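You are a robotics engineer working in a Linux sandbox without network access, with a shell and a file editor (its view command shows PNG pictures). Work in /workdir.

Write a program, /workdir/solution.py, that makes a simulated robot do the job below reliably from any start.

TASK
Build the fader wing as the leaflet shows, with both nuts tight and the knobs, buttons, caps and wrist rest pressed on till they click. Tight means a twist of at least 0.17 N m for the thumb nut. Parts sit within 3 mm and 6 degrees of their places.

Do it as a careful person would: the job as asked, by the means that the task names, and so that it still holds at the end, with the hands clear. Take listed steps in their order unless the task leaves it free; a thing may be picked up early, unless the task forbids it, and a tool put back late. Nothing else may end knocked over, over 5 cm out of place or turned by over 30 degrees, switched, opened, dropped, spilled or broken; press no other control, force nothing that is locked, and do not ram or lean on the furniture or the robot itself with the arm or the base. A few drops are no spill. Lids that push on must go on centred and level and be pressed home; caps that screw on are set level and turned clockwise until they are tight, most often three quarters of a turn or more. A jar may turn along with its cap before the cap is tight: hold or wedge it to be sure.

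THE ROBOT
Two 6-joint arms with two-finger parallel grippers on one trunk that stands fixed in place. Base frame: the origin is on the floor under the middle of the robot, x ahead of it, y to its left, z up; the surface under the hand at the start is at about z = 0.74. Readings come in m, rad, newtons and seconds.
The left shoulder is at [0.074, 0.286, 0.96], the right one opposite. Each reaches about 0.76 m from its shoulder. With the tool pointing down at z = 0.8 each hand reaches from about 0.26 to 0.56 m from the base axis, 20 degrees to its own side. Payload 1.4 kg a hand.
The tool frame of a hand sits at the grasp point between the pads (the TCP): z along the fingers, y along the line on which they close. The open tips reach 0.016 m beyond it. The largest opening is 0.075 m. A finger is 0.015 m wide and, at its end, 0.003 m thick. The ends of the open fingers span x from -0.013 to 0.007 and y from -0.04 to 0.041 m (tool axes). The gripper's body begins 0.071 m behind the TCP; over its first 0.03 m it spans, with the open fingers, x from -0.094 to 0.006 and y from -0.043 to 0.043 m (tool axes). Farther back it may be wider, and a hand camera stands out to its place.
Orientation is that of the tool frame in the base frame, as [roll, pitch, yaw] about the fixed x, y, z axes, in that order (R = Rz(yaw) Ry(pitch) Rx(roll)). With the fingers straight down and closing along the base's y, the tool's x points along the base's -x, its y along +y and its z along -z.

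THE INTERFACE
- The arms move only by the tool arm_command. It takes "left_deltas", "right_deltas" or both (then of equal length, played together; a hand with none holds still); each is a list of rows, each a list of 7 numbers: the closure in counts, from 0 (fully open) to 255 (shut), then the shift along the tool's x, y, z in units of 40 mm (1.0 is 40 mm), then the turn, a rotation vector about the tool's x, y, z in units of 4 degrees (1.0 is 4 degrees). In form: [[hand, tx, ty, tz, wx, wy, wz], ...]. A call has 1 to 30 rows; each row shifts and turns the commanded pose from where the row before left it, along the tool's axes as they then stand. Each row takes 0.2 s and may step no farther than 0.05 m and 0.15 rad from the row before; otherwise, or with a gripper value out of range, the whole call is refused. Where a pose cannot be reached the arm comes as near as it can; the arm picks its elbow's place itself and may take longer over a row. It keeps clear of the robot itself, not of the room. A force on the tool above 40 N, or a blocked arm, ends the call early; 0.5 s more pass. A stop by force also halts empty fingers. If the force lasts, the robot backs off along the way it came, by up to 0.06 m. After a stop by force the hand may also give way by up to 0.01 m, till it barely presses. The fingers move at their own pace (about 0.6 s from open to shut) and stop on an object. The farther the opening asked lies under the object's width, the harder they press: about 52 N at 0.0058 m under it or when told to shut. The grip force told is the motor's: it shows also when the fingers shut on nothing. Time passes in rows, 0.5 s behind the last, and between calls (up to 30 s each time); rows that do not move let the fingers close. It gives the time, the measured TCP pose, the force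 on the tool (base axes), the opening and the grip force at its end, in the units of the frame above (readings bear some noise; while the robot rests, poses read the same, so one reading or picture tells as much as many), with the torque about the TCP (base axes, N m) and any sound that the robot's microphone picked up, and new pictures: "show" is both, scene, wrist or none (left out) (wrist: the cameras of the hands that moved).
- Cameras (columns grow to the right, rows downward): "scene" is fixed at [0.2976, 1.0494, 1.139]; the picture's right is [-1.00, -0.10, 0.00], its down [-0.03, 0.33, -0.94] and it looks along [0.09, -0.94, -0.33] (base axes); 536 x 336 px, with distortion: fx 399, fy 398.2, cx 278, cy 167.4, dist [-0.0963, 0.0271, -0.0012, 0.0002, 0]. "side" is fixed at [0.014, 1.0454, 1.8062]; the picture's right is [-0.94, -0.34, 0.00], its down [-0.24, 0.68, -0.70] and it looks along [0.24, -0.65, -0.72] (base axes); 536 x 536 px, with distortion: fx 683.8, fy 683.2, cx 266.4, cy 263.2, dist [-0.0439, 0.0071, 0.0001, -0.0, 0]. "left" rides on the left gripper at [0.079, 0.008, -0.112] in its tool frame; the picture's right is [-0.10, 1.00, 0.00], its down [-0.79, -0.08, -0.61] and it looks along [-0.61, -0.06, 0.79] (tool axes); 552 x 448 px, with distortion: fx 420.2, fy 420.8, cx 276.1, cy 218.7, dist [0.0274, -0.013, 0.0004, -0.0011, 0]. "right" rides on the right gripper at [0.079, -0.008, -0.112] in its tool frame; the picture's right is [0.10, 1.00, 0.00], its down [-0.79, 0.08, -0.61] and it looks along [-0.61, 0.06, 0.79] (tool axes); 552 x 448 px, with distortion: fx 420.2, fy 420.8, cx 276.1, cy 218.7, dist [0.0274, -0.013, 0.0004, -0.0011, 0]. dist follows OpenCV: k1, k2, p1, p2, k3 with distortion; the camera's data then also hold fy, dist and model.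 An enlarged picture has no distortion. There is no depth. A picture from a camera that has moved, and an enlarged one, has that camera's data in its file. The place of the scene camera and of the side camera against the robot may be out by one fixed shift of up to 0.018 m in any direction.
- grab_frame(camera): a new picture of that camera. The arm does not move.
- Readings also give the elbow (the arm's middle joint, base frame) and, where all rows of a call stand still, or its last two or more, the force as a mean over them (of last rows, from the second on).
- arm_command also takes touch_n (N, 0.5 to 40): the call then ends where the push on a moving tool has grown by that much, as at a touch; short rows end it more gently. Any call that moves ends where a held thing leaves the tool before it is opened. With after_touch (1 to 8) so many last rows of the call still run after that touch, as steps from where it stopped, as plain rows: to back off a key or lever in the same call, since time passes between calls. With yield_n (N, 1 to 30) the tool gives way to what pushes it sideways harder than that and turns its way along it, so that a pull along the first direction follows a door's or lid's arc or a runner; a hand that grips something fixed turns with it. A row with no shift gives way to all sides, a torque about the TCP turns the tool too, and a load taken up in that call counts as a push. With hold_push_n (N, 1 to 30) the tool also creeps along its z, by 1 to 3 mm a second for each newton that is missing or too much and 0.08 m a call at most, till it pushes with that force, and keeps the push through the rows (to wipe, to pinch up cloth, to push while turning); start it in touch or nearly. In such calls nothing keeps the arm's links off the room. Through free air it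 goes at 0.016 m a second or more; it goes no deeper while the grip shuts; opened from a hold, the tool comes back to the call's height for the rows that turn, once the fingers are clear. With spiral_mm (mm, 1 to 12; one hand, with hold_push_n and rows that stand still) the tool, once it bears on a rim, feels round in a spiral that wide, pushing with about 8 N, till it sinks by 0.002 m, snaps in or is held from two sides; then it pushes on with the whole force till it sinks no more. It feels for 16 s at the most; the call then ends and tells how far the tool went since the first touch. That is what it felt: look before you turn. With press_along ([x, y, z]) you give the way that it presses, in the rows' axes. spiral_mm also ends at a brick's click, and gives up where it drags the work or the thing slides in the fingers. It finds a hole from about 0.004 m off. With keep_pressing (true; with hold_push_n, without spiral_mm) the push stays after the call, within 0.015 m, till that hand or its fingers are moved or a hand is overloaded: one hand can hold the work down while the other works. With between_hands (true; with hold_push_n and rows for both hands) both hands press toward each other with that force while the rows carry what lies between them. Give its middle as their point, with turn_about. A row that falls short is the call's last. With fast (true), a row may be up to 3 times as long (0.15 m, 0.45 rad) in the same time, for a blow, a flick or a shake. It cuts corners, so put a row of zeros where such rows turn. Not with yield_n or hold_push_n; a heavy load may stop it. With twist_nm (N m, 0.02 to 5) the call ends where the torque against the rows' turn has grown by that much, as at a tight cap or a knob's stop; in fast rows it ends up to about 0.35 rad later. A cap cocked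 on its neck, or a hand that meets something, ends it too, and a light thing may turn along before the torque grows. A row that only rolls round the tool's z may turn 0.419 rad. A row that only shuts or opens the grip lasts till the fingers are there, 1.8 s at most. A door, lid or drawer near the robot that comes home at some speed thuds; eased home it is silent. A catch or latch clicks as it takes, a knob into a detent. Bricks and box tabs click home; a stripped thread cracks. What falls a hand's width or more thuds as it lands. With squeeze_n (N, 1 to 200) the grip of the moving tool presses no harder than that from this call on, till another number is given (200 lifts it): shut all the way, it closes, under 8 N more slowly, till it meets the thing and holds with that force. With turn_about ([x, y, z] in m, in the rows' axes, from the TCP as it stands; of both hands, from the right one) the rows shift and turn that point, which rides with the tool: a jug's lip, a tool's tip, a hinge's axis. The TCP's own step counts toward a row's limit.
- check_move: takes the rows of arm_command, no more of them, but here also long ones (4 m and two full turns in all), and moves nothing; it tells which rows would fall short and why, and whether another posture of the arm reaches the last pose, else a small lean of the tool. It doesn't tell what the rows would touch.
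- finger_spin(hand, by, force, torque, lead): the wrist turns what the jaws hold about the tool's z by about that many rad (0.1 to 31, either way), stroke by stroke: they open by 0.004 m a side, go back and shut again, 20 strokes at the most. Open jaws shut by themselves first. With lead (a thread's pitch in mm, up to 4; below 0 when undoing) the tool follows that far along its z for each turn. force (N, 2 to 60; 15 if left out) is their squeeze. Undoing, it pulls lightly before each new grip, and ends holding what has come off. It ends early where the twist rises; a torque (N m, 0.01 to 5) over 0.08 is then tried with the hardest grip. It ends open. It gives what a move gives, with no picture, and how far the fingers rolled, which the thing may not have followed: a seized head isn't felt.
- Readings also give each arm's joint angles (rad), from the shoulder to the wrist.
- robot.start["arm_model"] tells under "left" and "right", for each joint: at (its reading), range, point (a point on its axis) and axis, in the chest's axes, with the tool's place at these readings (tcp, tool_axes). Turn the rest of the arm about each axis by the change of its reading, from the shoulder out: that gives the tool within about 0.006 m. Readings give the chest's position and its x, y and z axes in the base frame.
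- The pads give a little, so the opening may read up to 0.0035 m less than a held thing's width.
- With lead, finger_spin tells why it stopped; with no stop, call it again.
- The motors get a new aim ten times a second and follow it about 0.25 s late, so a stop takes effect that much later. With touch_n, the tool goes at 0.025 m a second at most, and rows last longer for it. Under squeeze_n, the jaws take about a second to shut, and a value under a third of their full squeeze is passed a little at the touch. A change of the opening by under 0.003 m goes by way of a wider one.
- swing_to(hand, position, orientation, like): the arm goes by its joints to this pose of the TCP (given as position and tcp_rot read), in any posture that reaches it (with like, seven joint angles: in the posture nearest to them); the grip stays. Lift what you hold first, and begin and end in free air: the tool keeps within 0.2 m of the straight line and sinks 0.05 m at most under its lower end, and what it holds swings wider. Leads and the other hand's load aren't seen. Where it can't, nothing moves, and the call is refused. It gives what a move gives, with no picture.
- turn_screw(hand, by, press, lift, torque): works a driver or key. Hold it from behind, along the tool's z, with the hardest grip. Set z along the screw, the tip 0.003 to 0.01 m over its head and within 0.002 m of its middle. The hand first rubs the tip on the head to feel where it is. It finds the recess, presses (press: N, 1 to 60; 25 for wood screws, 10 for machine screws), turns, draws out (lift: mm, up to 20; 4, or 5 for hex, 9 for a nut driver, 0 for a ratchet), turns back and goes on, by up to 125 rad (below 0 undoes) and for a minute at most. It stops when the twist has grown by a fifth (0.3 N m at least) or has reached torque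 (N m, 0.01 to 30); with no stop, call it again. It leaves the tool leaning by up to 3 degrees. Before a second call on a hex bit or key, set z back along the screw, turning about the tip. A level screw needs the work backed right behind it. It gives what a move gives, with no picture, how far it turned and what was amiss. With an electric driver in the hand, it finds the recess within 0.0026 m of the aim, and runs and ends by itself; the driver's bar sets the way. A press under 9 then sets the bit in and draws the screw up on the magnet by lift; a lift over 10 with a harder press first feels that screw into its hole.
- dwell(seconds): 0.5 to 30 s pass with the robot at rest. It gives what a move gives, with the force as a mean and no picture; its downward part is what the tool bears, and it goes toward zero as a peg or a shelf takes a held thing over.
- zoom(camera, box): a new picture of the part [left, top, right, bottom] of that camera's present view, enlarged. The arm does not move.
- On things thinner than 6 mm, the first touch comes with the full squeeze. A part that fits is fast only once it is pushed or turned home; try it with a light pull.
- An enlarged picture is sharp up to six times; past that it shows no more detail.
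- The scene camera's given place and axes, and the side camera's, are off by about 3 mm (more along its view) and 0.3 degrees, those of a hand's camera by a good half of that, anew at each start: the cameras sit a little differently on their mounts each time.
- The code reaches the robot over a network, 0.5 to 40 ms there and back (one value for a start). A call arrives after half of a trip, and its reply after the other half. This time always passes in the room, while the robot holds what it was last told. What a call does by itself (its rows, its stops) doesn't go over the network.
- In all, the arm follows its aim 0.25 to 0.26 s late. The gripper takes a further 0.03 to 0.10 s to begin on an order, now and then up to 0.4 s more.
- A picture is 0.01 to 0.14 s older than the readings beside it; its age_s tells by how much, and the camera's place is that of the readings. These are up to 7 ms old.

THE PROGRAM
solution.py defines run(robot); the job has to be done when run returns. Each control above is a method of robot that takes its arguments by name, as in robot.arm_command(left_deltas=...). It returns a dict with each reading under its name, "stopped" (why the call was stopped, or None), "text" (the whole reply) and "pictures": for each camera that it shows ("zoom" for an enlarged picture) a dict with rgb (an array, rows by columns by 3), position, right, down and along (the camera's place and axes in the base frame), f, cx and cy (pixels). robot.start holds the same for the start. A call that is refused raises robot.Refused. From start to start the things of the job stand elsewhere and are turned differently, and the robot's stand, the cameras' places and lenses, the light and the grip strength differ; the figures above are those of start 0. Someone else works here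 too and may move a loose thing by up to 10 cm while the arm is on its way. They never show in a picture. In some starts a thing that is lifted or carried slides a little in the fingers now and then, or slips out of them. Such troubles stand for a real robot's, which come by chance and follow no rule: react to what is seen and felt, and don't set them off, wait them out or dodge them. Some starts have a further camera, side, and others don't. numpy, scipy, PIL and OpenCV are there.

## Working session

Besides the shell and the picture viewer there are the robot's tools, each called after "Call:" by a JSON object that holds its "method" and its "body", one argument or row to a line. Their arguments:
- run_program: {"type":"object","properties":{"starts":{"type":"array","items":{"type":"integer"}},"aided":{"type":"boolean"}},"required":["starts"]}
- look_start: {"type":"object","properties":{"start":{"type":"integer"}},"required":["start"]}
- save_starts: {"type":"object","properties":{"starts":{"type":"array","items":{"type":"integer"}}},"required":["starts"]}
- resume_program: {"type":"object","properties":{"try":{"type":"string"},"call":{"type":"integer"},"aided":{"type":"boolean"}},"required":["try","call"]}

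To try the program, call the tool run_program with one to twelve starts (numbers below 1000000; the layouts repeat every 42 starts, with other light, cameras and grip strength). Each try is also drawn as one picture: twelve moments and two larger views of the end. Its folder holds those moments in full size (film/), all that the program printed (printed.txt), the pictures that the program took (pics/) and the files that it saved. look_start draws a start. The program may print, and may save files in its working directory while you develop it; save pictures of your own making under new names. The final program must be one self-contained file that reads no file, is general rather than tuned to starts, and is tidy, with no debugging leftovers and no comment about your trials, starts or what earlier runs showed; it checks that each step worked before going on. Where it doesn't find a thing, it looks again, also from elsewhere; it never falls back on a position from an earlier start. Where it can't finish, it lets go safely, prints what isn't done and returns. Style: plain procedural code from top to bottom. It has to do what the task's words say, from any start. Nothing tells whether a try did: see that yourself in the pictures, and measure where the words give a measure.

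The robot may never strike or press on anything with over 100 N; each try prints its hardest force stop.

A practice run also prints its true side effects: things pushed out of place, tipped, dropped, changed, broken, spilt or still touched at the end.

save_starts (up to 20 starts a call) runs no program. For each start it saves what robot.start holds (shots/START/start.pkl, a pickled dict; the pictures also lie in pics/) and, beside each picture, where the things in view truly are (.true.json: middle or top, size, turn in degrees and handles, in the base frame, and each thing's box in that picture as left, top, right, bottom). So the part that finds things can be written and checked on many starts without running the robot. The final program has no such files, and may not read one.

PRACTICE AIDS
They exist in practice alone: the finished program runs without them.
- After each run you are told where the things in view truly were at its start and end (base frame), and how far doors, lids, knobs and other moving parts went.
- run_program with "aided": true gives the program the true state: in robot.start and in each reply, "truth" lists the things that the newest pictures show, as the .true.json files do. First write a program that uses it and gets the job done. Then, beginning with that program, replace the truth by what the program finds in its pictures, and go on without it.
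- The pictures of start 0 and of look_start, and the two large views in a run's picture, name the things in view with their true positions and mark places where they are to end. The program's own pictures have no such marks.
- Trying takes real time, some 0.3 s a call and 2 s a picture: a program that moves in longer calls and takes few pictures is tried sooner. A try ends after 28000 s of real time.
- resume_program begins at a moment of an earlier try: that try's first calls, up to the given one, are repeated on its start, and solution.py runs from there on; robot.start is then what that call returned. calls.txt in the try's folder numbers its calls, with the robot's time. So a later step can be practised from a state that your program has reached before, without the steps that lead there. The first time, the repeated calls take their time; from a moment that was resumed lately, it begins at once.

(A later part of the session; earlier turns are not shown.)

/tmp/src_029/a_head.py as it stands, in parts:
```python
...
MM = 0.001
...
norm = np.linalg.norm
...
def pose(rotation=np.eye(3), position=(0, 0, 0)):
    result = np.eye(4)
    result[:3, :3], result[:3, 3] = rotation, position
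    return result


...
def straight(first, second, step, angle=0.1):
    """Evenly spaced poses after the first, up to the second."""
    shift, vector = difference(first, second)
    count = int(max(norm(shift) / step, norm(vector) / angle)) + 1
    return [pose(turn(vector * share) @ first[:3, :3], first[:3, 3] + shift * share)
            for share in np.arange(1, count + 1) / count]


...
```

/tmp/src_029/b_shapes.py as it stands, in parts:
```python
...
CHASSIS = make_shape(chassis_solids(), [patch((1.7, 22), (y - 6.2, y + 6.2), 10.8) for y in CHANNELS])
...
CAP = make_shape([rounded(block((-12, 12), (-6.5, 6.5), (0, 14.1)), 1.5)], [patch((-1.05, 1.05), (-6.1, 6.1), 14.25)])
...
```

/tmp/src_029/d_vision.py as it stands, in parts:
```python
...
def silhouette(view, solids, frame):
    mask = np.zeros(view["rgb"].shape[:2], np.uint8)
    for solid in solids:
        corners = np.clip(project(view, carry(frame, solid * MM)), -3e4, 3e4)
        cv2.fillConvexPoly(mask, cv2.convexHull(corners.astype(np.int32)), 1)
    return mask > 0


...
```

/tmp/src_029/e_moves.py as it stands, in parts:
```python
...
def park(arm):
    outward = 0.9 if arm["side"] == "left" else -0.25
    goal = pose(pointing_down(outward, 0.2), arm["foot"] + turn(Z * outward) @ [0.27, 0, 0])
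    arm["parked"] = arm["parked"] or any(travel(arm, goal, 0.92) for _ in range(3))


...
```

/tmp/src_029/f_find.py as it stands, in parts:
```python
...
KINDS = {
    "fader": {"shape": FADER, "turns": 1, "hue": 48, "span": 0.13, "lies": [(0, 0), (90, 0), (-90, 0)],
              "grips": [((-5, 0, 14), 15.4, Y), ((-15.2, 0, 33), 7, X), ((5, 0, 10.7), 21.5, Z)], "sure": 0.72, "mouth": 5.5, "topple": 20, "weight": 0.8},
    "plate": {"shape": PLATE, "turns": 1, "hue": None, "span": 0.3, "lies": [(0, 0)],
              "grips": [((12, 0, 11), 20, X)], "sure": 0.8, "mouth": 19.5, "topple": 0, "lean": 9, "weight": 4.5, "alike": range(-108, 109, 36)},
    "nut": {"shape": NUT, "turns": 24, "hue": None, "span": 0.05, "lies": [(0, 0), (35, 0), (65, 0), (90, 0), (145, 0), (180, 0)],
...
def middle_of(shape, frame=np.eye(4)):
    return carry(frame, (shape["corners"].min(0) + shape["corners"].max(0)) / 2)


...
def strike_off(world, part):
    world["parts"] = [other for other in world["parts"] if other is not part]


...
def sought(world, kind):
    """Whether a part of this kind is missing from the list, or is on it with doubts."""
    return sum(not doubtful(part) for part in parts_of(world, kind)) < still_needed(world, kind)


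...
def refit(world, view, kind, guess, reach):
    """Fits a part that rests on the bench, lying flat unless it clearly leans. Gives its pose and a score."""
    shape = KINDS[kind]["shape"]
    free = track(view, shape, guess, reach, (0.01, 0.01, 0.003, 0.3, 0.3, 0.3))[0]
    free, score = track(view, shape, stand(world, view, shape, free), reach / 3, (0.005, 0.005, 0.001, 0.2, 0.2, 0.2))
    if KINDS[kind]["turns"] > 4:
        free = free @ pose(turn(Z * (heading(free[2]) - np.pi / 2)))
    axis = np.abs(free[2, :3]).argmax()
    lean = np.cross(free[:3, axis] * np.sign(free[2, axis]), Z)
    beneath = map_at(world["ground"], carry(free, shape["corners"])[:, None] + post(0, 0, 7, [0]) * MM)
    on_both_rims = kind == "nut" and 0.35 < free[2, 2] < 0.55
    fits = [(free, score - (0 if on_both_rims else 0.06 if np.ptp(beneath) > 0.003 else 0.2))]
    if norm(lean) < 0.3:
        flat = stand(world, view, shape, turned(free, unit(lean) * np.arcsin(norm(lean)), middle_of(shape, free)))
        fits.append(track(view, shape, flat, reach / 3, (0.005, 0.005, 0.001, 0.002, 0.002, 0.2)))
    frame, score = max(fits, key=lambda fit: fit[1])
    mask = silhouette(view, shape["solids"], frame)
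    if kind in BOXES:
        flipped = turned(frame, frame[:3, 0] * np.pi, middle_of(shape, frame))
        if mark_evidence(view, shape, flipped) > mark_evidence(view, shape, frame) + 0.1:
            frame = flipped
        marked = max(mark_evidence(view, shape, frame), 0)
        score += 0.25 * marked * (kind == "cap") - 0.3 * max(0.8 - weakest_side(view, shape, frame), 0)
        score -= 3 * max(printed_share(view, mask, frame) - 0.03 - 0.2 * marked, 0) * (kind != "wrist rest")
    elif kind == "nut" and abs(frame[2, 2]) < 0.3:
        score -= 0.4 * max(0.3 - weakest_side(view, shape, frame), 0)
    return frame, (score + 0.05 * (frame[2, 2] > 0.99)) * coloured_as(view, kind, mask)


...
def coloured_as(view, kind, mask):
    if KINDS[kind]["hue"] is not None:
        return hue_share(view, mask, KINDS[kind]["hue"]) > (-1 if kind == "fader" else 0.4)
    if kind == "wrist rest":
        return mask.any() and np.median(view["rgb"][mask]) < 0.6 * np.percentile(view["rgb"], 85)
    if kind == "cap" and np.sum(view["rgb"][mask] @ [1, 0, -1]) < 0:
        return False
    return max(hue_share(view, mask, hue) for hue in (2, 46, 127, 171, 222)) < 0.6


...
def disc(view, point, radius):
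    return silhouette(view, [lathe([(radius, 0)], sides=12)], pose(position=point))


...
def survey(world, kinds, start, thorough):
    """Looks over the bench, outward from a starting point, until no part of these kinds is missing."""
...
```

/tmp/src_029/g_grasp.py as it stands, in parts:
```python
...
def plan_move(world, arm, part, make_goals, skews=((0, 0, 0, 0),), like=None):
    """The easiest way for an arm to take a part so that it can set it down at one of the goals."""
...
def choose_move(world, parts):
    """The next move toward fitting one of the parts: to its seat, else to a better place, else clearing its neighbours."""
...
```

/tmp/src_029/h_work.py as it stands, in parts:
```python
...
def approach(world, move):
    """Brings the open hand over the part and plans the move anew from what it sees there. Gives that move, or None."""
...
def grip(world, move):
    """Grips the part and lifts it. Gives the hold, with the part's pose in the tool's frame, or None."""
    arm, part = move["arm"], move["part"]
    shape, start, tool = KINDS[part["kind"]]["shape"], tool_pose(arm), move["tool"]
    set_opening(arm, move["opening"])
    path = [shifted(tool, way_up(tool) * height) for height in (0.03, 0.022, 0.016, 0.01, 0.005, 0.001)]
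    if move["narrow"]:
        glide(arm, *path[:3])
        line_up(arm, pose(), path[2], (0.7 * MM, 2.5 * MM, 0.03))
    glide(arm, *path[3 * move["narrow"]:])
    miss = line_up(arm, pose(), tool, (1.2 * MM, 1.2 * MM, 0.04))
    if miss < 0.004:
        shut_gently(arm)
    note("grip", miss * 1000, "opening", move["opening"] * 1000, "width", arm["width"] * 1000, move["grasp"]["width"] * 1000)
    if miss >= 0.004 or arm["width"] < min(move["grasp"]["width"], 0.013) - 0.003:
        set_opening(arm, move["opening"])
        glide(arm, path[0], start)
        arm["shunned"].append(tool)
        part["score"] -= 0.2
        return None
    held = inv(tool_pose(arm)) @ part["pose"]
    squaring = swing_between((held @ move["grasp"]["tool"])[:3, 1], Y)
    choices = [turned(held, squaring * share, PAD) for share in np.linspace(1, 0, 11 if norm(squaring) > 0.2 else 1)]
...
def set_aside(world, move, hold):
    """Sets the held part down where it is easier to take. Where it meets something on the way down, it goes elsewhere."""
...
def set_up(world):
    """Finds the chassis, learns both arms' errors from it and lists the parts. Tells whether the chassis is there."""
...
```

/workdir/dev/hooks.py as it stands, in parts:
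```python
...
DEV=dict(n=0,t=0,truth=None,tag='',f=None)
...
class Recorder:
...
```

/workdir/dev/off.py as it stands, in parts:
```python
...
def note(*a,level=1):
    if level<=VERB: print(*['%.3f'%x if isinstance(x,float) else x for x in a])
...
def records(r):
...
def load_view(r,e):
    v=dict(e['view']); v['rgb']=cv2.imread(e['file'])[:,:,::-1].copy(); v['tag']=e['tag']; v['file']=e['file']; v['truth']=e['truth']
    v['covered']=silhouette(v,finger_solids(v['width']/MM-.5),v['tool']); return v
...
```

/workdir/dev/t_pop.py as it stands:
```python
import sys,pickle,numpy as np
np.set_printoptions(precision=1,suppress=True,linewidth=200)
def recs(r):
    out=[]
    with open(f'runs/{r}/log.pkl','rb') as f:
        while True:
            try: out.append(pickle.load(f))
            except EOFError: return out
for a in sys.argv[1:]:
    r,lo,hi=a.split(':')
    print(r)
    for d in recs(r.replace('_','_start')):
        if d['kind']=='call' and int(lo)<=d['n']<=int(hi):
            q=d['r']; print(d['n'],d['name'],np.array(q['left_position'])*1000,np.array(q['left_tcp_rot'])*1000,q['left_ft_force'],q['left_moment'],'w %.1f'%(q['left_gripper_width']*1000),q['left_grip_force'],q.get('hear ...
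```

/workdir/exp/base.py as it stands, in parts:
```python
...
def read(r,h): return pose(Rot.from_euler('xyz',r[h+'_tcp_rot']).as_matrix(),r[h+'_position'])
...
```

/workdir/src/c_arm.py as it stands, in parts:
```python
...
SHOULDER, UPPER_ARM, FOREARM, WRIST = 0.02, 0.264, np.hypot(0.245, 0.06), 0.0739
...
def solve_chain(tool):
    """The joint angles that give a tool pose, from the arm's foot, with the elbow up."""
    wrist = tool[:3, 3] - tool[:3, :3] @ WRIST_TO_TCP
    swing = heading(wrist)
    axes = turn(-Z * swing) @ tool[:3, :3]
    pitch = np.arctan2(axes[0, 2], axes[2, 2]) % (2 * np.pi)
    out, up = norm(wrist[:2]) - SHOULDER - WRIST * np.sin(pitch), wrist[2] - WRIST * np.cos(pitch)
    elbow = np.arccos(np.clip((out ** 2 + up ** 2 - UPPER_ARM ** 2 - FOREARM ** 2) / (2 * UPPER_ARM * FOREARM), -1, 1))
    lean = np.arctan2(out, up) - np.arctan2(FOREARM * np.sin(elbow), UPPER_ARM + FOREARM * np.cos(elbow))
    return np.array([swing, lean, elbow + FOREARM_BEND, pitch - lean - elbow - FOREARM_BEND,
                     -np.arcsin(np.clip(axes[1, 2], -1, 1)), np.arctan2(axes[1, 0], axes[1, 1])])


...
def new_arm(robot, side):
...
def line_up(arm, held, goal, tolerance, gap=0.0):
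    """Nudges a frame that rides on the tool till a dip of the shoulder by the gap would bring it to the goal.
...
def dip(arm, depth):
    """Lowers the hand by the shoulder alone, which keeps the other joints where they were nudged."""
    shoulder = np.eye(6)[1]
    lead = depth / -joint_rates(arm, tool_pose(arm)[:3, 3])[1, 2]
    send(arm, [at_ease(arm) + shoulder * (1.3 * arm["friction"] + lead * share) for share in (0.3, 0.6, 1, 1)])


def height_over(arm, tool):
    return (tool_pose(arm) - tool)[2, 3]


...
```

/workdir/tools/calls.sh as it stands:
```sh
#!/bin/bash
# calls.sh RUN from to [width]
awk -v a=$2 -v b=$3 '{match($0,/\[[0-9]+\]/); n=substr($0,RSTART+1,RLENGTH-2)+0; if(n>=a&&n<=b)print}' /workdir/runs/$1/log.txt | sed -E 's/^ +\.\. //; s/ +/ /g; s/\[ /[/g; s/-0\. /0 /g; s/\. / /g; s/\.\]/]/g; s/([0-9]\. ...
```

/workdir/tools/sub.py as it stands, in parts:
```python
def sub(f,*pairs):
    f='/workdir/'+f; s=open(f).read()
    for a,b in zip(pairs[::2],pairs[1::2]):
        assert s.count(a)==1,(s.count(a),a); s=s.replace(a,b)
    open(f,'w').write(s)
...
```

```bash
cd /workdir && tools/calls.sh 029_start64 1026 1045 130 | grep -v "head pan\|renewed\|board" | head -30; tools/calls.sh 029_start64 1458 1480 130 | grep "fit\|survey"; awk '/==== SEAT/{exit} {print}' runs/029_start64/log.txt | grep "PARTS"; awk '/==== SEAT/{exit} {print}' runs/029_start64/log.txt | grep " fit " | awk '$NF!="" {print}' | sed -E 's/ +/ /g' | awk '{s=($3=="red"||$3=="blue"||$3=="green"||$3=="yellow"||$3=="wrist")?$5:$4; if (s>0.6) print}' | cut -c1-90 | head -70
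```

```text
[1030] survey right [296.5 -18.9 749 ] 4159
[1031] fit nut 0.56 1.00 [273.2 -8.5 759.9] tilt 71
[1032] fit nut 0.23 1.00 [220.2 -29.9 754.5] tilt 89
[1037] survey left [236.4 41 749 ] 3678
[1038] fit nut 0.49 1.00 [271.2 -9.5 759.9] tilt 71
[1039] fit nut 0.29 1.00 [237.2 251.2 759.6] tilt 66
[1040] fit nut 0.22 1.00 [219.4 -38.9 751.1] tilt 89
[1045] survey right [436.5 -8.7 749 ] 3501
[1458] survey left [326.5 30.2 749 ] 1928
[1459] fit nut 0.62 1.00 [271.4 -7.2 759.9] tilt 71
[1460] fit nut 0.26 1.00 [229.7 -28.6 759.1] tilt 69
[1461] fit nut 0.41 1.00 [277 111.4 795.2] tilt 67
[1462] fit nut 0.20 0.93 [273.5 135.7 780.3] tilt 74
[1465] survey left [236.5 30 749 ] 1716
[1466] fit nut 0.55 1.00 [271.9 -9.2 759.9] tilt 71
[1467] fit nut 0.26 1.00 [220.1 -38.6 751.1] tilt 88
[1468] fit nut 0.25 0.90 [282.1 178.9 779.9] tilt 64
[1469] fit nut 0.26 1.00 [220.2 -121.9 751.1] tilt 88
[1470] fit nut 0.38 0.67 [328.5 -108.4 759.6] tilt 63
[1471] fit nut 0.25 1.00 [172.8 50.4 750.6] tilt 63
[1472] fit nut 0.23 1.00 [174.1 -8.9 748.7] tilt 0
[1473] fit nut 0.16 1.00 [174.5 69.2 751.1] tilt 90
[1474] fit nut 0.13 1.00 [196.1 7.3 748.7] tilt 0
[1475] fit nut 0.26 1.00 [352.5 99.9 759.7] tilt 67
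[1478] survey left [606.2 180.6 749 ] 1620
[1479] fit nut 0.18 1.00 [446.2 217.6 794 ] tilt 0
[1480] fit nut 0.22 1.00 [445.2 181.4 795 ] tilt 68
[579] PARTS 19 ['cap'] cpu 212.471
[69] fit plate 0.973 0.780 [422.1 501.1 758.6] tilt 0
[72] fit plate 0.990 0.950 [422.5 501.4 758.6] tilt 0
[75] fit wrist rest 0.976 0.288 [221.6 497.3 759.4] tilt 5
[75] fit wrist rest 0.976 0.288 [221.6 497.3 759.4] tilt 5
 .. [76] fit nut 0.312 1.000 [247. 603.5 759.6] tilt 63
 .. [77] fit nut 0.363 1.000 [247. 594.9 759.6] tilt 63
 .. [78] fit nut 0.244 1.000 [258.9 412.7 759.5] tilt 64
 .. [81] fit wrist rest 0.000 0.609 [217.8 329.1 759.6] tilt 0
[81] fit wrist rest 1.039 0.788 [221.6 497. 759.5] tilt 0
 .. [82] fit nut 0.535 1.000 [234.7 546.3 760.1] tilt 89
[83] fit nut 0.628 1.000 [234.7 572.7 760.1] tilt 90
 .. [84] fit nut 0.499 1.000 [235.1 595.5 760.1] tilt 85
 .. [85] fit nut 0.508 1.000 [235. 614.8 760.1] tilt 91
 .. [86] fit nut 0.421 1.000 [239.3 258. 760. ] tilt 58
 .. [90] fit nut 0.442 1.000 [230.5 555.7 760.1] tilt 90
 .. [91] fit nut 0.427 1.000 [233.9 555.6 760.1] tilt 89
 .. [92] fit nut 0.485 1.000 [234.1 606.1 760.1] tilt 88
 .. [93] fit nut 0.484 1.000 [233.9 597. 760.1] tilt 89
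 .. [94] fit nut 0.488 1.000 [234.2 596.9 760.1] tilt 88
 .. [95] fit nut 0.434 1.000 [234.1 573. 760.1] tilt 88
[102] fit button 1.044 1.000 [538.1 251.7 755.7] tilt 0
 .. [106] fit nut 0.272 1.000 [248.1 624.3 760.1] tilt 90
 .. [107] fit nut 0.316 0.800 [236.6 603.3 759.6] tilt 63
 .. [108] fit nut 0.283 0.800 [236.9 584.3 759.8] tilt 61
 .. [112] fit nut 0.300 1.000 [241.2 250.8 759.7] tilt 67
 .. [113] fit nut 0.402 1.000 [240.5 250.6 759.9] tilt 71
 .. [114] fit nut 0.406 1.000 [241.1 274.7 759.8] tilt 69
 .. [119] fit green knob 0.344 0.716 [624.1 429.1 748.8] tilt 98
 .. [124] fit nut 0.506 1.000 [236.3 544.1 760.1] tilt 89
 .. [125] fit nut 0.527 1.000 [236.5 548.2 760.1] tilt 86
 .. [138] fit nut 0.328 1.000 [728.7 448.6 752.4] tilt 101
[139] fit green knob 0.766 1.000 [536.9 196.8 758.6] tilt 0
 .. [140] fit cap 0.288 1.000 [753.2 456.7 747.1] tilt 0
 .. [145] fit nut 0.455 1.000 [229.1 617.5 760. ] tilt 88
 .. [146] fit nut 0.398 1.000 [230.7 616.9 759.7] tilt 68
 .. [147] fit nut 0.384 1.000 [233.5 603.2 760.1] tilt 83
 .. [155] fit nut 0.480 1.000 [237.6 250. 760.1] tilt 90
 .. [156] fit nut 0.494 1.000 [237.7 250. 760.1] tilt 90
 .. [160] fit nut 0.293 1.000 [240. 250.7 759.5] tilt 64
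 .. [161] fit nut 0.413 1.000 [237.5 249.4 760.7] tilt 95
[162] fit cap 1.147 1.000 [201.6 45.8 747.1] tilt 0
[167] fit fader 0.867 1.000 [533.5 67.1 767.4] tilt 0
[174] fit fader 0.979 0.500 [ 495.2 -127.9 767.4] tilt 0
 .. [175] fit fader 0.380 0.083 [ 266.5 -154.6 767.4] tilt 0
 .. [176] fit nut 0.389 1.000 [ 461.3 -155.4 759.8] tilt 61
[177] fit button 0.985 1.000 [214.7 -10.8 746.7] tilt 0
[178] fit blue knob 0.669 1.000 [207.9 -91.4 748.6] tilt 89
[179] fit nut 0.817 1.000 [ 400.9 -166.2 757.7] tilt 0
 .. [180] fit nut 0.216 1.000 [424.3 -52. 759.6] tilt 65
[181] fit yellow knob 0.782 1.000 [ 270.1 -108.3 758.6] tilt 0
 .. [182] fit nut 0.280 1.000 [228.8 -30.9 759.2] tilt 68
 .. [183] fit nut 0.254 1.000 [197.9 29.4 750.7] tilt 62
 .. [184] fit nut 0.205 1.000 [431.9 -52.2 759.6] tilt 63
 .. [185] fit nut 0.438 1.000 [ 485. -150.5 759.7] tilt 62
 .. [186] fit nut 0.273 1.000 [ 230.4 -119.7 759.2] tilt 68
[193] fit button 1.050 1.000 [ 338.3 -109.2 755.7] tilt 0
[194] fit blue knob 0.956 1.000 [210.6 -91. 748.6] tilt 89
[195] fit cap 1.185 1.000 [ 235.9 -138. 756.1] tilt 0
 .. [196] fit nut 0.377 1.000 [ 350.8 -171.2 761.4] tilt 102
 .. [197] fit cap 0.295 1.000 [ 337.2 -180.2 752.7] tilt 144
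 .. [198] fit nut 0.379 1.000 [220.4 -30.7 751.1] tilt 86
[199] fit cap 1.200 0.606 [ 252.1 -195. 747.1] tilt 0
[200] fit red knob 0.886 0.795 [ 303.9 -221.4 749.6] tilt 0
 .. [201] fit nut 0.247 1.000 [ 174.6 -114.8 748.7] tilt 0
[205] fit fader 0.905 0.500 [ 496.1 -128.6 767.4] tilt 0
[206] fit fader 0.881 1.000 [ 350.1 -225.6 758.4] tilt 0
 .. [207] fit nut 0.446 1.000 [ 461.2 -162.3 760.1] tilt 83
[208] fit red knob 0.684 1.000 [ 303.1 -224.1 749.6] tilt 0
[209] fit cap 1.173 1.000 [ 251.5 -197.9 747.1] tilt 0
 .. [210] fit nut 0.226 1.000 [ 382.9 -178.9 750.7] tilt 68
```

```bash
cd /workdir && cat dev/show.py dev/off.py; python3 dev/show.py 4 0.6 029_64:1031,1038,1459,1598; awk '/==== SEAT/{exit} {print}' runs/029_start64/log.txt | grep "^\[.* fit cap" | cut -c1-90; grep "MOVE cap" runs/029_start64/log.txt | cut -c1-90
```

```text
# show.py RUN cols scale n1 n2 ...   draws views (by call number) with fits
exec(open('/workdir/dev/off.py').read())
def shape_of(e):
    if e['name']=='assembly': return assembly_shape({'fitted':e['fitted']})
    if e['name'].startswith('stem'): return STEMS[e['name'].split()[1]]
    return KINDS[e['name']]['shape']
def shown(run,ns,sc,plain=False):
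    R=records(run); out=[]; V=[e for e in R if e['kind']=='view']
    for n in ns:
        near=min(abs(e['n']-n) for e in V)
        for e in [e for e in V if abs(e['n']-n)==near][:1]:
            v=load_view(run,e); items=[]; txt=run.split('start')[1]+' '+e['tag']
            for f in R:
                if f['kind'] in('fit','part') and f['view']==e['n']:
                    T=f['pose'] if 'camera' not in f else v['camera']@inv(f['camera'])@f['pose']
                    items.append((shape_of(f),T)); txt+=' %.2f'%f['score']
            out.append(draw(v,[] if plain else items,sc,txt))
    return out
if __name__=='__main__':
    cols,sc=int(sys.argv[1]),float(sys.argv[2]); ims=[]
    for a in sys.argv[3:]:
        run,ns=a.split(':')[:2]; run=run.replace('_','_start'); ims+=shown(run,[int(n) for n in ns.split(',')],sc,a.endswith(':p'))
    mont(ims,cols)
# offline helpers: exec(open('/workdir/dev/off.py').read())
import os
os.environ['OMP_NUM_THREADS']=os.environ['OPENBLAS_NUM_THREADS']='1'
import glob,pickle,sys,time,json
for _f in sorted(glob.glob('/workdir/src/*.py'))+['/workdir/dev/hooks.py']: exec(compile(open(_f).read(),_f,'exec'))
def note(*a,level=1):
    if level<=VERB: print(*['%.3f'%x if isinstance(x,float) else x for x in a])
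def keep(*a,**k): pass
VERB=0
def rundir(r): return r if '/' in str(r) else sorted(glob.glob('/workdir/runs/%s*'%r))[0]
def records(r):
    out=[]
    with open(rundir(r)+'/log.pkl','rb') as f:
        while True:
            try: out.append(pickle.load(f))
            except (EOFError,pickle.UnpicklingError): break
    F=sorted(glob.glob(rundir(r)+'/pics/*_zoom.png'),key=lambda f:int(os.path.basename(f).split('_')[0])); V=[e for e in out if e['kind']=='view']
    for e,f in zip(V,F[-len(V):] if len(F)>len(V)+1 else F): e['file']=f
    return out
def load_view(r,e):
    v=dict(e['view']); v['rgb']=cv2.imread(e['file'])[:,:,::-1].copy(); v['tag']=e['tag']; v['file']=e['file']; v['truth']=e['truth']
    v['covered']=silhouette(v,finger_solids(v['width']/MM-.5),v['tool']); return v
def views(r,tag=''): return [load_view(r,e) for e in records(r) if e['kind']=='view' and tag in e['tag']]
def draw(v,items=(),sc=1,text='',gamma=.75):
    im=cv2.resize((255*(v['rgb'][:,:,::-1]/255.)**gamma).astype(np.uint8),None,fx=sc,fy=sc,interpolation=cv2.INTER_CUBIC if sc>=1 else cv2.INTER_AREA)
    for shape,T in items:
        P,W=outline(v,shape,T,1500)
        if not len(P): continue
        P=carry(T,P); a,g,w=find_edges(v,P,W@T[:3,:3].T,2)
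        for u,dd,ww in zip(project(v,P),g,w): cv2.circle(im,tuple(((u+.5)*sc*16-8).astype(int)),8,(0,255,255) if ww>0 and abs(dd)<1.2 else (255,0,255),-1,cv2.LINE_AA,4)
    cv2.putText(im,'%s %s'%(v.get('n',''),text),(3,13),cv2.FONT_HERSHEY_SIMPLEX,.45,(0,255,255),1)
    return im
def mont(ims,cols,out='a'):
    h=max(i.shape[0] for i in ims);w=max(i.shape[1] for i in ims)
    M=np.zeros((-(-len(ims)//cols)*h,cols*w,3),np.uint8)
    for k,i in enumerate(ims): M[k//cols*h:k//cols*h+i.shape[0],k%cols*w:k%cols*w+i.shape[1]]=i if i.ndim==3 else i[...,None]
    cv2.imwrite('/workdir/view/%s.png'%out,M)
def fitparams(fn,P,V,fixed=(),reaches=(8,6,4,3,2.5,2.5),slack=(.02,.02,.02,.1,.1,.1),hold=.5):
    names=[k for k in P if k not in fixed]
    for reach in reaches:
        So,Ma=fn(P); m=make_shape(So,Ma); V0=np.vstack(list(So)+list(Ma)); D=[]
        for k in names:
            So,Ma=fn({**P,k:P[k]+.01}); D.append((np.vstack(list(So)+list(Ma))-V0)/.01*MM)
        D=np.stack(D,2); A=np.eye(len(names))*hold*reach**2; b=np.zeros(len(names)); sc=[]
        for v in V:
            d=norm(v['T'][:3,3]-v['camera'][:3,3])/v['f']
            v['T'],s=track(v,m,v['T'],(reach+2)*d,slack,1000); sc.append(s); T=v['T']
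            Q,W=outline(v,m,T,2000); e,f=v['dev_edge']; Q=carry(T,Q)
            a,g,w=find_edges(v,Q,W@T[:3,:3].T,reach); G=pixel_rates(v,Q,a); W=np.sqrt(w/(1+(g/(reach*.4))**2)**2)
            Dp=D[m['index'][e,0]]*f[:,None,None]+D[m['index'][e,1]]*(1-f[:,None,None])
            J=np.c_[G,np.cross(Q-Q.mean(0),G)]*W[:,None]; K=np.einsum('ij,ijk->ik',G@T[:3,:3],Dp)*W[:,None]
            K-=J@np.linalg.lstsq(J,K,rcond=1e-4)[0]; A+=K.T@K; b+=K.T@(g*W)
        for k,dx in zip(names,np.linalg.solve(A,b)): P[k]+=dx
    print({k:round(float(v),2) for k,v in P.items()}); print([round(float(s),2) for s in sc])
    return make_shape(*fn(P))
def oldviews(r,tag=''):
    L=pickle.load(open(rundir(r)+'/log.pkl','rb')); out=[]
    for e in L['log']:
        if e['kind']=='pic' and tag in e['tag'] and e['cam'] in('left','right') and 'dist' not in e['p']:
            p=e['p'];h=e['cam'];C=camera_pose(p);T=C@inv(inv(read_pose(L['start'],h))@camera_pose(L['start']['pictures'][h]))
            v=dict(rgb=p['rgb'],f=p['f'],centre=np.array([p['cx'],p['cy']]),camera=C,tool=T,tag=e['tag'],n=e['n'],truth=L['start']['truth'])
            v['covered']=silhouette(v,finger_solids(e['r'][h+'_gripper_width']/MM-.5),T); out.append(v)
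    return out
def worldof(r): return [e for e in records(r) if e['kind']=='world'][0]
R15=['015_start%d'%k for k in(0,2,4,5,6,11,16,18)]

def state(run,seat):
    w=[e for e in records('/workdir/runs/'+run) if e['kind']=='state'][seat]['world']; w.setdefault('fitted_bench',[e for e in records('/workdir/runs/'+run) if e['kind']=='state'][0]['world']['bench']); w.setdefault('leaflet',w['fitted_bench']@pose(position=(.21,-.215,0))); map_ground(w); w['assembly']=assembly_shape(w); return w
[162]   fit cap 1.147 1.000 [201.6  45.8 747.1] tilt 0
[195]   fit cap 1.185 1.000 [ 235.9 -138.   756.1] tilt 0
[199]   fit cap 1.200 0.606 [ 252.1 -195.   747.1] tilt 0
[209]   fit cap 1.173 1.000 [ 251.5 -197.9  747.1] tilt 0
[325]   fit cap 1.195 0.591 [239.8 250.  756.1] tilt 0
[358]   fit cap 1.159 0.758 [238.7 250.8 756.1] tilt 0
[376]   fit cap 0.800 1.000 [396.  248.4 771.7] tilt 89
[377]   fit cap 0.808 1.000 [400.9 176.5 766.2] tilt 89
[387]   fit cap 0.737 1.000 [405.3 176.5 771.7] tilt 90
[2144] MOVE cap left seat_goals 0.546 [201.6  45.8 740. ] z [-0.2  0.1 -1. ]
[2147] MOVE cap left seat_goals 0.623 [239.  249.8 749. ] z [ 0.  0. -1.]
[2175] MOVE cap left seat_goals 0.642 [ 231.6 -138.7  749. ] z [ 0. -0. -1.]
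[2207] MOVE cap left seat_goals 1.058 [ 251.5 -197.9  740. ] z [ 0.1 -0.4 -0.9]
[2236] MOVE cap left seat_goals 1.321 [201.6  45.8 740. ] z [-0.3  0.3 -0.9]
```

View /workdir/view/a.png

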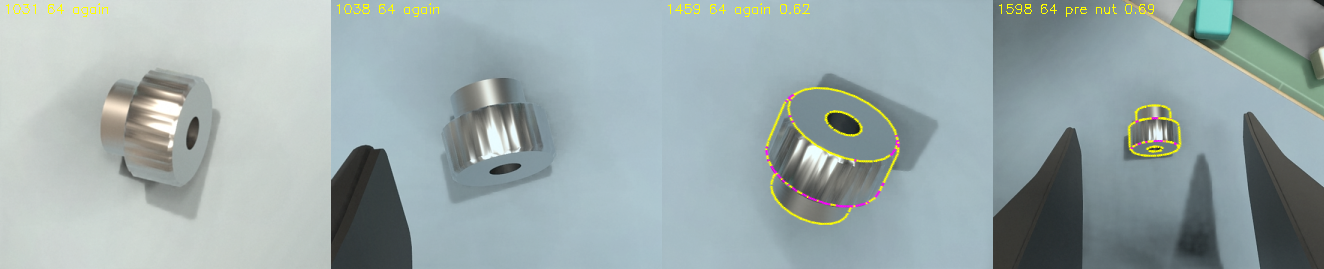

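```bash
cd /workdir && python3 dev/show.py 5 0.5 029_64:112,155,325,358,199; sed -n 1,60p src/d_vision.py; grep -n "fit cap" runs/029_start64/log.txt | grep "2[345][0-9]\.[0-9 ] 2[45][0-9]" | cut -c1-100
```

```text
# ---------------------------------------------------------------- fitting shapes to pictures

MAP_CORNER, MAP_SIZE = np.array([0.0, -0.8]), np.array([900, 1700])     # of the maps of heights, in m and in mm


def map_at(heights, points):
    cells = np.clip(np.rint((points[..., :2] - MAP_CORNER) / MM), 0, MAP_SIZE - 1).astype(int)
    return heights[cells[..., 1], cells[..., 0]]


def screened(heights, eye, points):
    """Which of these points lie behind something higher, as seen from the eye."""
    sight = points[:, None] + unit(eye - points)[:, None] * np.geomspace(5, 150, 36)[:, None] * MM
    tops = map_at(heights, sight)
    return ((sight[..., 2] < tops) & (tops > points[:, 2].min(initial=1) + 0.006)).any(1)


def project(view, points):
    seen = carry(inv(view["camera"]), points)
    return seen[..., :2] / np.maximum(seen[..., 2:], 0.005) * view["f"] + view["centre"]


def rays(view, pixels):
    flat = (np.asarray(pixels, float) - view["centre"]) / view["f"]
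    return unit(np.concatenate([flat, np.ones_like(flat[..., :1])], axis=-1) @ view["camera"][:3, :3].T)


def on_level(view, pixels, height):
    """Where the sight lines through these pixels meet a level plane."""
    ray, eye = rays(view, pixels), view["camera"][:3, 3]
    return eye + ray * (height - eye[2]) / np.minimum(ray[..., 2:], -0.05)


def silhouette(view, solids, frame):
    mask = np.zeros(view["rgb"].shape[:2], np.uint8)
    for solid in solids:
        corners = np.clip(project(view, carry(frame, solid * MM)), -3e4, 3e4)
        cv2.fillConvexPoly(mask, cv2.convexHull(corners.astype(np.int32)), 1)
    return mask > 0


def in_view(view, points, border=4):
    pixels = project(view, points)
    inside = ((pixels > border) & (pixels < np.array(view["rgb"].shape[1::-1]) - border - 1)).all(1)
    columns, rows = (pixels * inside[:, None]).astype(int).T
    return inside & ~view["covered"][rows, columns]


def look(arm, point=None, span=None):
    """A picture from the arm's camera: its whole view, or enlarged to show span metres around a point."""
    lens = arm["lens"]
    size = np.array(lens["rgb"].shape[1::-1])
    middle, half = size / 2, size / 2
    if point is not None:
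        seen = carry(inv(tool_pose(arm) @ arm["mount"]), point)
        half = half * np.clip(lens["f"] * span / seen[2] / size[1], 1 / 6, 1)
        middle = np.clip(seen[:2] / seen[2] * lens["f"] + [lens["cx"], lens["cy"]], half, size - half)
    corners = np.clip(np.r_[middle - half, middle + half], 0, np.r_[size, size])
    picture = arm["robot"].zoom(camera=arm["side"], box=corners.tolist())["pictures"]["zoom"]
    joints = solve_chain(shifted(camera_pose(picture) @ inv(arm["read_mount"]), -arm["foot"])) - lost_motion(arm)
261:[325]   fit cap 1.195 0.591 [239.8 250.  756.1] tilt 0
291:[358]   fit cap 1.159 0.758 [238.7 250.8 756.1] tilt 0
2026:[2144]   fit cap 1.187 1.000 [239.  249.8 756.1] tilt 0
```

View /workdir/view/a.png

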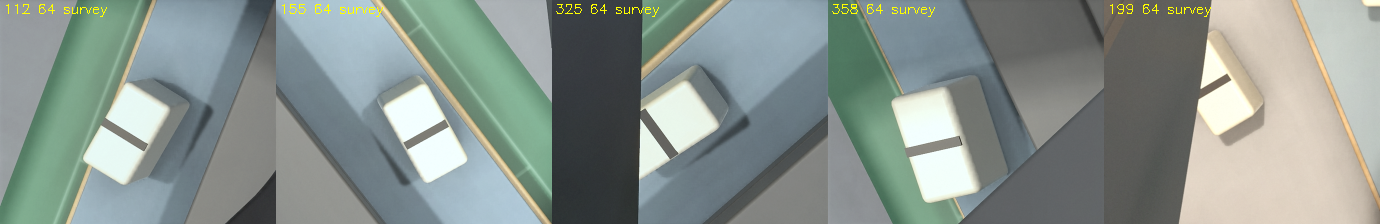

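```bash
cd /workdir && cat > dev/t_capcol.py <<'E'
exec(open('/workdir/dev/off.py').read())
rows=[]
for d in sorted(glob.glob('/workdir/runs/02[5-9]_*')):
    try: R=records(d)
    except Exception as e: continue
    V={e['n']:e for e in R if e['kind']=='view'}
    a=[];b=[];bd=[]
    for f in R:
        if f['kind'] in('fit','part') and f['name']=='cap' and f['score']>0.95 and (f['kind']=='part' or f['tag'].startswith('pre')):
            v=load_view(d,V[f['view']])
            for m,l in ((silhouette(v,CAP['solids'],f['pose'])&~v['covered'],a),(disc(v,middle_of(CAP,f['pose']),6)&~v['covered'],b)):
                if m.any():
                    c=v['rgb'][m].mean(0); l.append(100*(c[0]-c[2])/(c[0]+c[2]))
    if a: print(os.path.basename(d),len(a),'sil %.1f..%.1f disc %.1f..%.1f'%(min(a),max(a),min(b),max(b)))
d='/workdir/runs/029_start64'; V={e['n']:e for e in records(d) if e['kind']=='view'}
for n in (112,155,160,161):
    v=load_view(d,V[n]); h,w,_=v['rgb'].shape; c=v['rgb'][h//2-20:h//2+40,w//2-25:w//2+25].reshape(-1,3).mean(0); print(n,c,100*(c[0]-c[2])/(c[0]+c[2]))
E
python3 dev/t_capcol.py 2>&1 | awk '{printf "%s | ", $0; if (NR%2==0) print ""}'
```

```text
025_start0 9 sil 8.3..16.9 disc 7.7..17.7 | 025_start1 15 sil 13.5..19.9 disc 13.6..20.6 | 
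025_start13 31 sil 7.2..15.1 disc 6.9..16.5 | 025_start15 11 sil 5.1..16.2 disc 5.0..16.6 | 
025_start3 10 sil 3.1..21.0 disc 1.9..21.1 | 025_start44 11 sil 16.2..19.8 disc 16.3..20.4 | 
025_start50 10 sil 12.4..17.0 disc 12.4..18.7 | 025_start58 4 sil 8.8..9.9 disc 8.0..10.5 | 
025_start59 10 sil 7.8..20.7 disc 5.4..20.8 | 025_start60 10 sil 5.6..18.7 disc 4.7..19.1 | 
025_start7 12 sil 2.7..17.3 disc 1.8..19.3 | 025_start9 4 sil 11.8..17.8 disc 11.4..17.9 | 
026_start13 9 sil 6.2..15.4 disc 5.5..16.9 | 026_start44 11 sil 15.3..19.8 disc 16.6..20.5 | 
026_start46 11 sil 5.4..15.5 disc 3.1..16.3 | 026_start47 4 sil 10.1..19.6 disc 9.6..19.4 | 
026_start48 8 sil 6.7..16.1 disc 5.8..17.3 | 026_start52 10 sil 10.6..16.9 disc 9.9..16.8 | 
026_start53 9 sil 11.8..18.3 disc 11.2..18.4 | 026_start54 7 sil 17.2..21.8 disc 16.1..22.3 | 
026_start56 10 sil 13.8..18.0 disc 14.1..18.9 | 026_start58 6 sil 6.6..18.2 disc 5.9..17.9 | 
026_start59 4 sil 10.9..19.2 disc 9.6..19.2 | 026_start9 13 sil 11.7..18.3 disc 10.4..19.7 | 
027_start103 10 sil 12.7..17.1 disc 12.4..17.2 | 027_start47 9 sil 11.2..20.7 disc 11.1..22.1 | 
027_start58 10 sil 6.5..18.3 disc 5.6..18.2 | 027_start59 4 sil 7.7..17.0 disc 5.2..16.9 | 
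027_start86 11 sil 7.8..18.5 disc 7.0..17.9 | 027_start88 11 sil 10.2..13.2 disc 9.8..14.5 | 
027_start90 9 sil 9.3..21.3 disc 8.4..21.6 | 027_start92 10 sil 10.9..19.1 disc 10.3..19.5 | 
027_start93 16 sil 3.2..19.9 disc 2.7..21.6 | 027_start95 12 sil 7.2..19.1 disc 5.9..20.0 | 
027_start96 12 sil 3.7..17.0 disc 2.5..18.0 | 027_start98 10 sil 10.8..19.2 disc 9.2..20.3 | 
028_start20 12 sil 12.0..23.0 disc 10.9..24.4 | 028_start21 10 sil 5.6..17.2 disc 3.5..17.9 | 
028_start22 8 sil 3.2..12.7 disc 2.2..12.8 | 028_start23 11 sil 14.5..18.3 disc 14.2..19.1 | 
028_start24 11 sil 9.1..19.0 disc 9.0..19.1 | 028_start25 12 sil 13.5..18.4 disc 12.8..19.4 | 
028_start26 10 sil 8.2..16.0 disc 7.2..17.4 | 028_start27 11 sil 13.9..20.1 disc 13.6..21.2 | 
028_start28 10 sil 13.7..20.8 disc 13.7..21.2 | 028_start29 17 sil 13.7..20.4 disc 13.5..20.7 | 
028_start59 10 sil 12.7..20.5 disc 13.0..21.0 | 028_start93 12 sil 3.6..20.7 disc 3.1..22.6 | 
029_start20 13 sil 12.1..24.3 disc 11.5..25.8 | 029_start29 12 sil 11.7..19.5 disc 10.3..20.3 | 
029_start62 11 sil 10.4..18.7 disc 10.8..20.3 | 029_start63 10 sil 4.6..20.3 disc 2.5..21.4 | 
029_start64 8 sil 1.0..11.9 disc 1.2..11.6 | 029_start65 11 sil 10.5..16.9 disc 10.8..17.9 | 
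029_start66 11 sil 12.7..20.8 disc 13.0..20.9 | 029_start67 12 sil 12.1..22.6 disc 11.5..23.0 | 
029_start68 11 sil 12.8..16.5 disc 13.2..16.8 | 029_start69 9 sil 7.8..14.8 disc 7.1..16.6 | 
029_start70 19 sil 13.6..20.3 disc 13.9..20.8 | 029_start71 12 sil 7.4..18.2 disc 6.2..19.2 | 
112 [225.6 247.2 240.5] -3.208799382098004 | 155 [238.9 253.8 253.7] -3.0073132575121906 | 
160 [246.3 254.6 254.5] -1.6205070316041141 | 161 [229.6 253.7 253.6] -4.969850639613405 | 
```

```bash
cd /workdir && sed -e "s/left_/right_/g" dev/t_pop.py > dev/t_popr.py; python3 dev/t_popr.py 029_70:362:376 029_70:440:452 029_70:469:476; tools/calls.sh 029_start70 442 451 150 | grep -v "head pan\|board"; python3 dev/show.py 4 0.6 029_70:366,376,472,475
```

```text
029_70
362 arm_command [ 331.6 -363.5  957.7] [-3140.   119.  2882.] [0.2, -1.2, -0.5] [-0.01, 0.01, 0.03] w 25.2 0.0 
363 swing_to [ 331.6 -363.5  957.7] [-3140.   119.  2882.] [1.1, -0.6, 0.7] [-0.01, 0.03, 0.03] w 25.2 0.0 
364 arm_command [ 639.4 -113.5  782.1] [-3115.   829.  3133.] [1.4, 0.1, 1.3] [-0.02, 0.04, 0.04] w 60.2 0.1 
365 swing_to [ 639.4 -113.2  782.1] [-3115.   829.  3133.] [0.5, 0.0, 2.1] [-0.04, 0.1, 0.02] w 60.2 0.1 
367 arm_command [ 639.8 -113.5  782.3] [-3115.   829.  3131.] [0.1, 0.2, -0.1] [0.0, 0.01, -0.04] w 25.2 0.0 
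368 arm_command [ 643.6 -111.8  749.3] [-3131.   833. -3138.] [-6.8, -2.6, 1.9] [-0.01, 0.08, -0.05] w 25.2 0.1 
369 arm_command [ 644.9 -110.5  748.4] [-3133.   843. -3140.] [-1.3, -0.7, -0.2] [0.04, -0.05, 0.0] w 25.2 0.0 
370 arm_command [ 645.1 -112.2  748.4] [-3127.   843.  3141.] [-1.4, -0.9, -0.2] [0.01, -0.02, -0.04] w 25.2 0.1 
371 arm_command [ 645.2 -112.   748.3] [-3130.   842.  3140.] [-2.7, -0.2, 0.1] [-0.01, -0.02, 0.01] w 25.2 0.1 
372 arm_command [ 645.1 -112.1  748.5] [-3130.   843.  3141.] [-0.2, 1.0, -0.1] [-0.04, 0.02, -0.01] w 25.2 0.0 
373 arm_command [ 640.4 -114.5  781.8] [-3114.   836.  3133.] [6.6, 2.1, -1.7] [0.01, -0.03, 0.06] w 25.2 0.1 
374 arm_command [ 623.9 -101.7  783.7] [ 3065.   728. -2328.] [1.5, 0.8, 1.1] [-0.04, 0.11, -0.07] w 44.2 0.0 
375 swing_to [ 624.  -101.7  783.7] [ 3066.   728. -2328.] [1.5, 0.0, 2.3] [-0.06, 0.11, -0.05] w 44.2 0.1 
029_70
440 arm_command [671.3 -61.8 780.7] [ 3089.   833. -2480.] [0.1, 0.1, 1.4] [0.0, 0.04, 0.05] w 36.0 0.0 
441 swing_to [671.3 -61.8 780.6] [ 3089.   833. -2480.] [-0.2, -0.3, 1.8] [-0.05, 0.09, 0.05] w 36.0 0.0 
443 arm_command [671.6 -60.6 780.9] [ 3089.   834. -2477.] [-0.2, 0.0, -0.7] [0.02, -0.02, 0.01] w 36.0 0.0 
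444 arm_command [670.5 -60.9 759.7] [ 3075.   829. -2491.] [-0.8, -0.1, 0.9] [-0.07, 0.02, 0.0] w 36.0 0.1 
445 arm_command [672.7 -59.8 761.1] [ 3084.   838. -2484.] [0.0, 0.1, 0.1] [0.05, -0.04, 0.0] w 36.0 0.1 
446 arm_command [677.6 -56.1 757.4] [ 3093.   866. -2469.] [-8.0, -1.9, 2.2] [-0.02, 0.06, -0.06] w 36.0 0.0 
447 arm_command [677.6 -56.2 758. ] [ 3094.   868. -2471.] [-1.4, -0.1, -0.2] [-0.01, 0.03, -0.01] w 36.0 0.0 
448 arm_command [678.1 -56.7 758.1] [ 3100.   866. -2469.] [-2.4, 0.6, -0.2] [-0.02, 0.0, -0.05] w 36.0 0.0 
449 arm_command [678.6 -56.7 758.1] [ 3105.   867. -2469.] [0.5, 0.8, -0.9] [-0.02, 0.01, -0.03] w 36.0 0.0 
450 arm_command [678.9 -56.9 758.1] [ 3105.   867. -2469.] [-1.1, -0.5, -0.4] [0.02, -0.01, 0.04] w 36.0 0.1 
451 arm_command [671.3 -62.3 779.6] [ 3091.   831. -2478.] [7.2, 2.7, -1.9] [0.06, -0.02, -0.01] w 36.0 0.0 
452 arm_command [ 481.6 -314.5  942.8] [3068.  325. 3140.] [4.9, -1.3, 1.8] [-0.02, -0.08, 0.07] w 36.0 0.1 
029_70
469 arm_command [ 621.5 -123.6  878. ] [ 3133.   619. -2889.] [-8.3, -2.7, -0.9] [-0.02, 0.1, -0.01] w 60.0 0.1 
470 arm_command [663.2 -57.1 780.9] [ 3122.   705. -2805.] [1.7, 0.8, 1.4] [-0.04, 0.07, -0.03] w 60.0 0.1 
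471 swing_to [663.3 -57.1 780.9] [ 3122.   705. -2805.] [2.1, -0.1, 2.2] [-0.06, 0.06, -0.09] w 60.0 0.0 
473 arm_command [646.7 -47.8 767.5] [ 3041.   813. -2342.] [-10.6, -2.4, 1.8] [-0.02, 0.05, -0.04] w 60.0 0.0 
474 swing_to [650.2 -46.9 771.7] [ 3049.   824. -2337.] [-9.0, -2.6, 1.2] [-0.03, 0.06, -0.02] w 60.0 0.1 
476 arm_command [ 492.1 -299.1  942.7] [ 3035.   342. -3072.] [5.2, 1.1, 1.1] [0.01, -0.11, 0.01] w 60.0 0.1 
[442] locate fader 0.96 [0.6 0 -0.1 -0.1 0 -3.9] tilt 89 1
[442] sag 0.07
[444] line_up [1.9 -0.1 0.9 0.1] [1.1 -10 ]
[445] nudge [0 0 0 -10 2.9 0 ] [0.2 3.9 -5.8 -9.3 1.9 -0.8] [1.6 1.6 1.6 1.4 1.7 1.6]
[445] line_up [-0.2 -0.6 -0.2 0.8] [-0.7 1.3]
[446] line_up [-1.3 -2.1 -12.6 -5.5] [-12.4 24.2]
[447] nudge [0 14 0 14 8.6 0 ] [0.6 -4.4 9.1 -8.8 1.6 1.8] [1.6 1.6 1.6 2.1 2 1.6]
[447] line_up [-1.2 -2.3 -13.2 -3.8] [-13.8 27.4]
[448] nudge [0 14 0 14 8.7 0 ] [0.5 2.2 -6.3 6.2 5.6 -1.9] [1.6 1.9 1.6 2.4 2.2 1.6]
[448] line_up [-1.6 -1.8 -13.1 -1.2] [-8.6 27.5]
[449] nudge [0 14 0 14 5.1 0 ] [1.6 -0.4 2.1 -5.4 5.4 1.9] [1.6 1.9 1.6 2.7 2.2 1.6]
[449] line_up [-2 -2.2 -13.2 2.4] [-7.6 31 ]
[449] grip 13.57 opening 35.50 width 36.00 7.00
```

View /workdir/view/a.png

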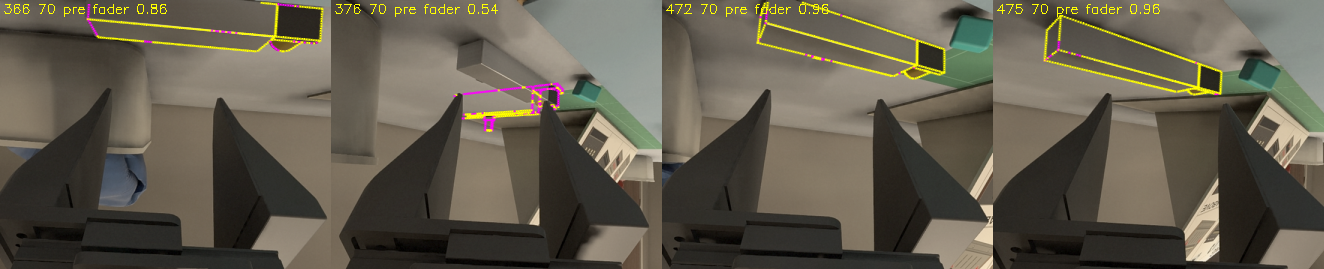

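```bash
cd /workdir && cat tools/sub.py && python3 - <<'E'
exec(open('tools/sub.py').read())
sub('src/c_arm.py',
'''    """The joint angles that give a tool pose, from the arm's foot, with the elbow up."""''',
'''    """The joint angles that give a tool pose, from the arm's foot, with the elbow up and never quite straight."""''',
'''    elbow = np.arccos(np.clip((out ** 2 + up ** 2 - UPPER_ARM ** 2 - FOREARM ** 2) / (2 * UPPER_ARM * FOREARM), -1, 1))
''','''    stretch = (out ** 2 + up ** 2 - UPPER_ARM ** 2 - FOREARM ** 2) / (2 * UPPER_ARM * FOREARM)
    elbow = np.arccos(np.clip(stretch, -1, 0.989))
''')
sub('src/h_work.py',
'''    miss = line_up(arm, pose(), tool, (1.2 * MM, 1.2 * MM, 0.04))
''','''    miss = line_up(arm, pose(), tool, (1.2 * MM, 1.2 * MM, 0.04))
    if 0.002 < height_over(arm, tool) < 0.008:      # an outstretched arm is too heavy to be nudged down
        dip(arm, height_over(arm, tool))
        miss = line_up(arm, pose(), tool, (1.2 * MM, 4 * MM, 0.04))
''')
sub('src/f_find.py','0.35 < free[2, 2] < 0.55','0.28 < free[2, 2] < 0.55',
'''view["rgb"][mask] @ [1, 0, -1]''','''view["rgb"][mask] @ [1, 0, -0.85]''')
E
cat > dev/x_far.py <<'E'
def run(robot):
    robot=Recorder(robot); DEV['tag']='cal'; cv2.setNumThreads(1)
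    world={"left": new_arm(robot, "left"), "right": new_arm(robot, "right"), "parts": [], "fitted": [], "misses": [], "assembly": CHASSIS}; set_up(world)
    note('PARTS',len(world['parts']),[k for k in KINDS if sought(world,k)],'cpu',_tm.process_time())
    note('==== SEAT 0')
    for _ in range(9):
        far=[p for p in world['parts'] if min(norm((middle_of(KINDS[p['kind']]['shape'],p['pose'])-world[s]['foot'])[:2]) for s in('left','right'))>.53 and p['kind']!='plate']
        if not far or _os.path.exists('/workdir/STOP'): break
        part=max(far,key=lambda p:middle_of(KINDS[p['kind']]['shape'],p['pose'])[0])
        move=choose_move(world,[part])
        if move['cost']==np.inf: note('no move'); strike_off(world,part); continue
        if move['make_goals'] is seat_goals: move=min((plan_move(world,world[s],part,board_goals) for s in('left','right')),key=lambda m:m['cost'])
        note("MOVE", move["part"]["kind"], move["arm"]["side"], float(move["cost"]), move["part"]["pose"][:3, 3] * 1000, "z", move["tool"][:3, 2])
        move=approach(world,move); hold=move and grip(world,move)
        if hold: set_aside(world,move,hold)
        if sought(world,part['kind']): survey(world,[part['kind']],part['pose'][:3,3],False)
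    for s in('left','right'): park(world[s])
E
tools/build.sh dev/x_far.py
```

```text
def sub(f,*pairs):
    f='/workdir/'+f; s=open(f).read()
    for a,b in zip(pairs[::2],pairs[1::2]):
        assert s.count(a)==1,(s.count(a),a); s=s.replace(a,b)
    open(f,'w').write(s)
def redef(f,name,text):
    import re
    f='/workdir/'+f; s=open(f).read()
    m=re.search(r'^def %s\(.*?(?=\n\n\n|\Z)'%name,s,re.S|re.M); assert m,name
    s=s[:m.start()]+(text.strip('\n')+(s[m.end():] or '\n') if text.strip() else s[m.end()+3:]); open(f,'w').write(s)
2015 solution.py
```

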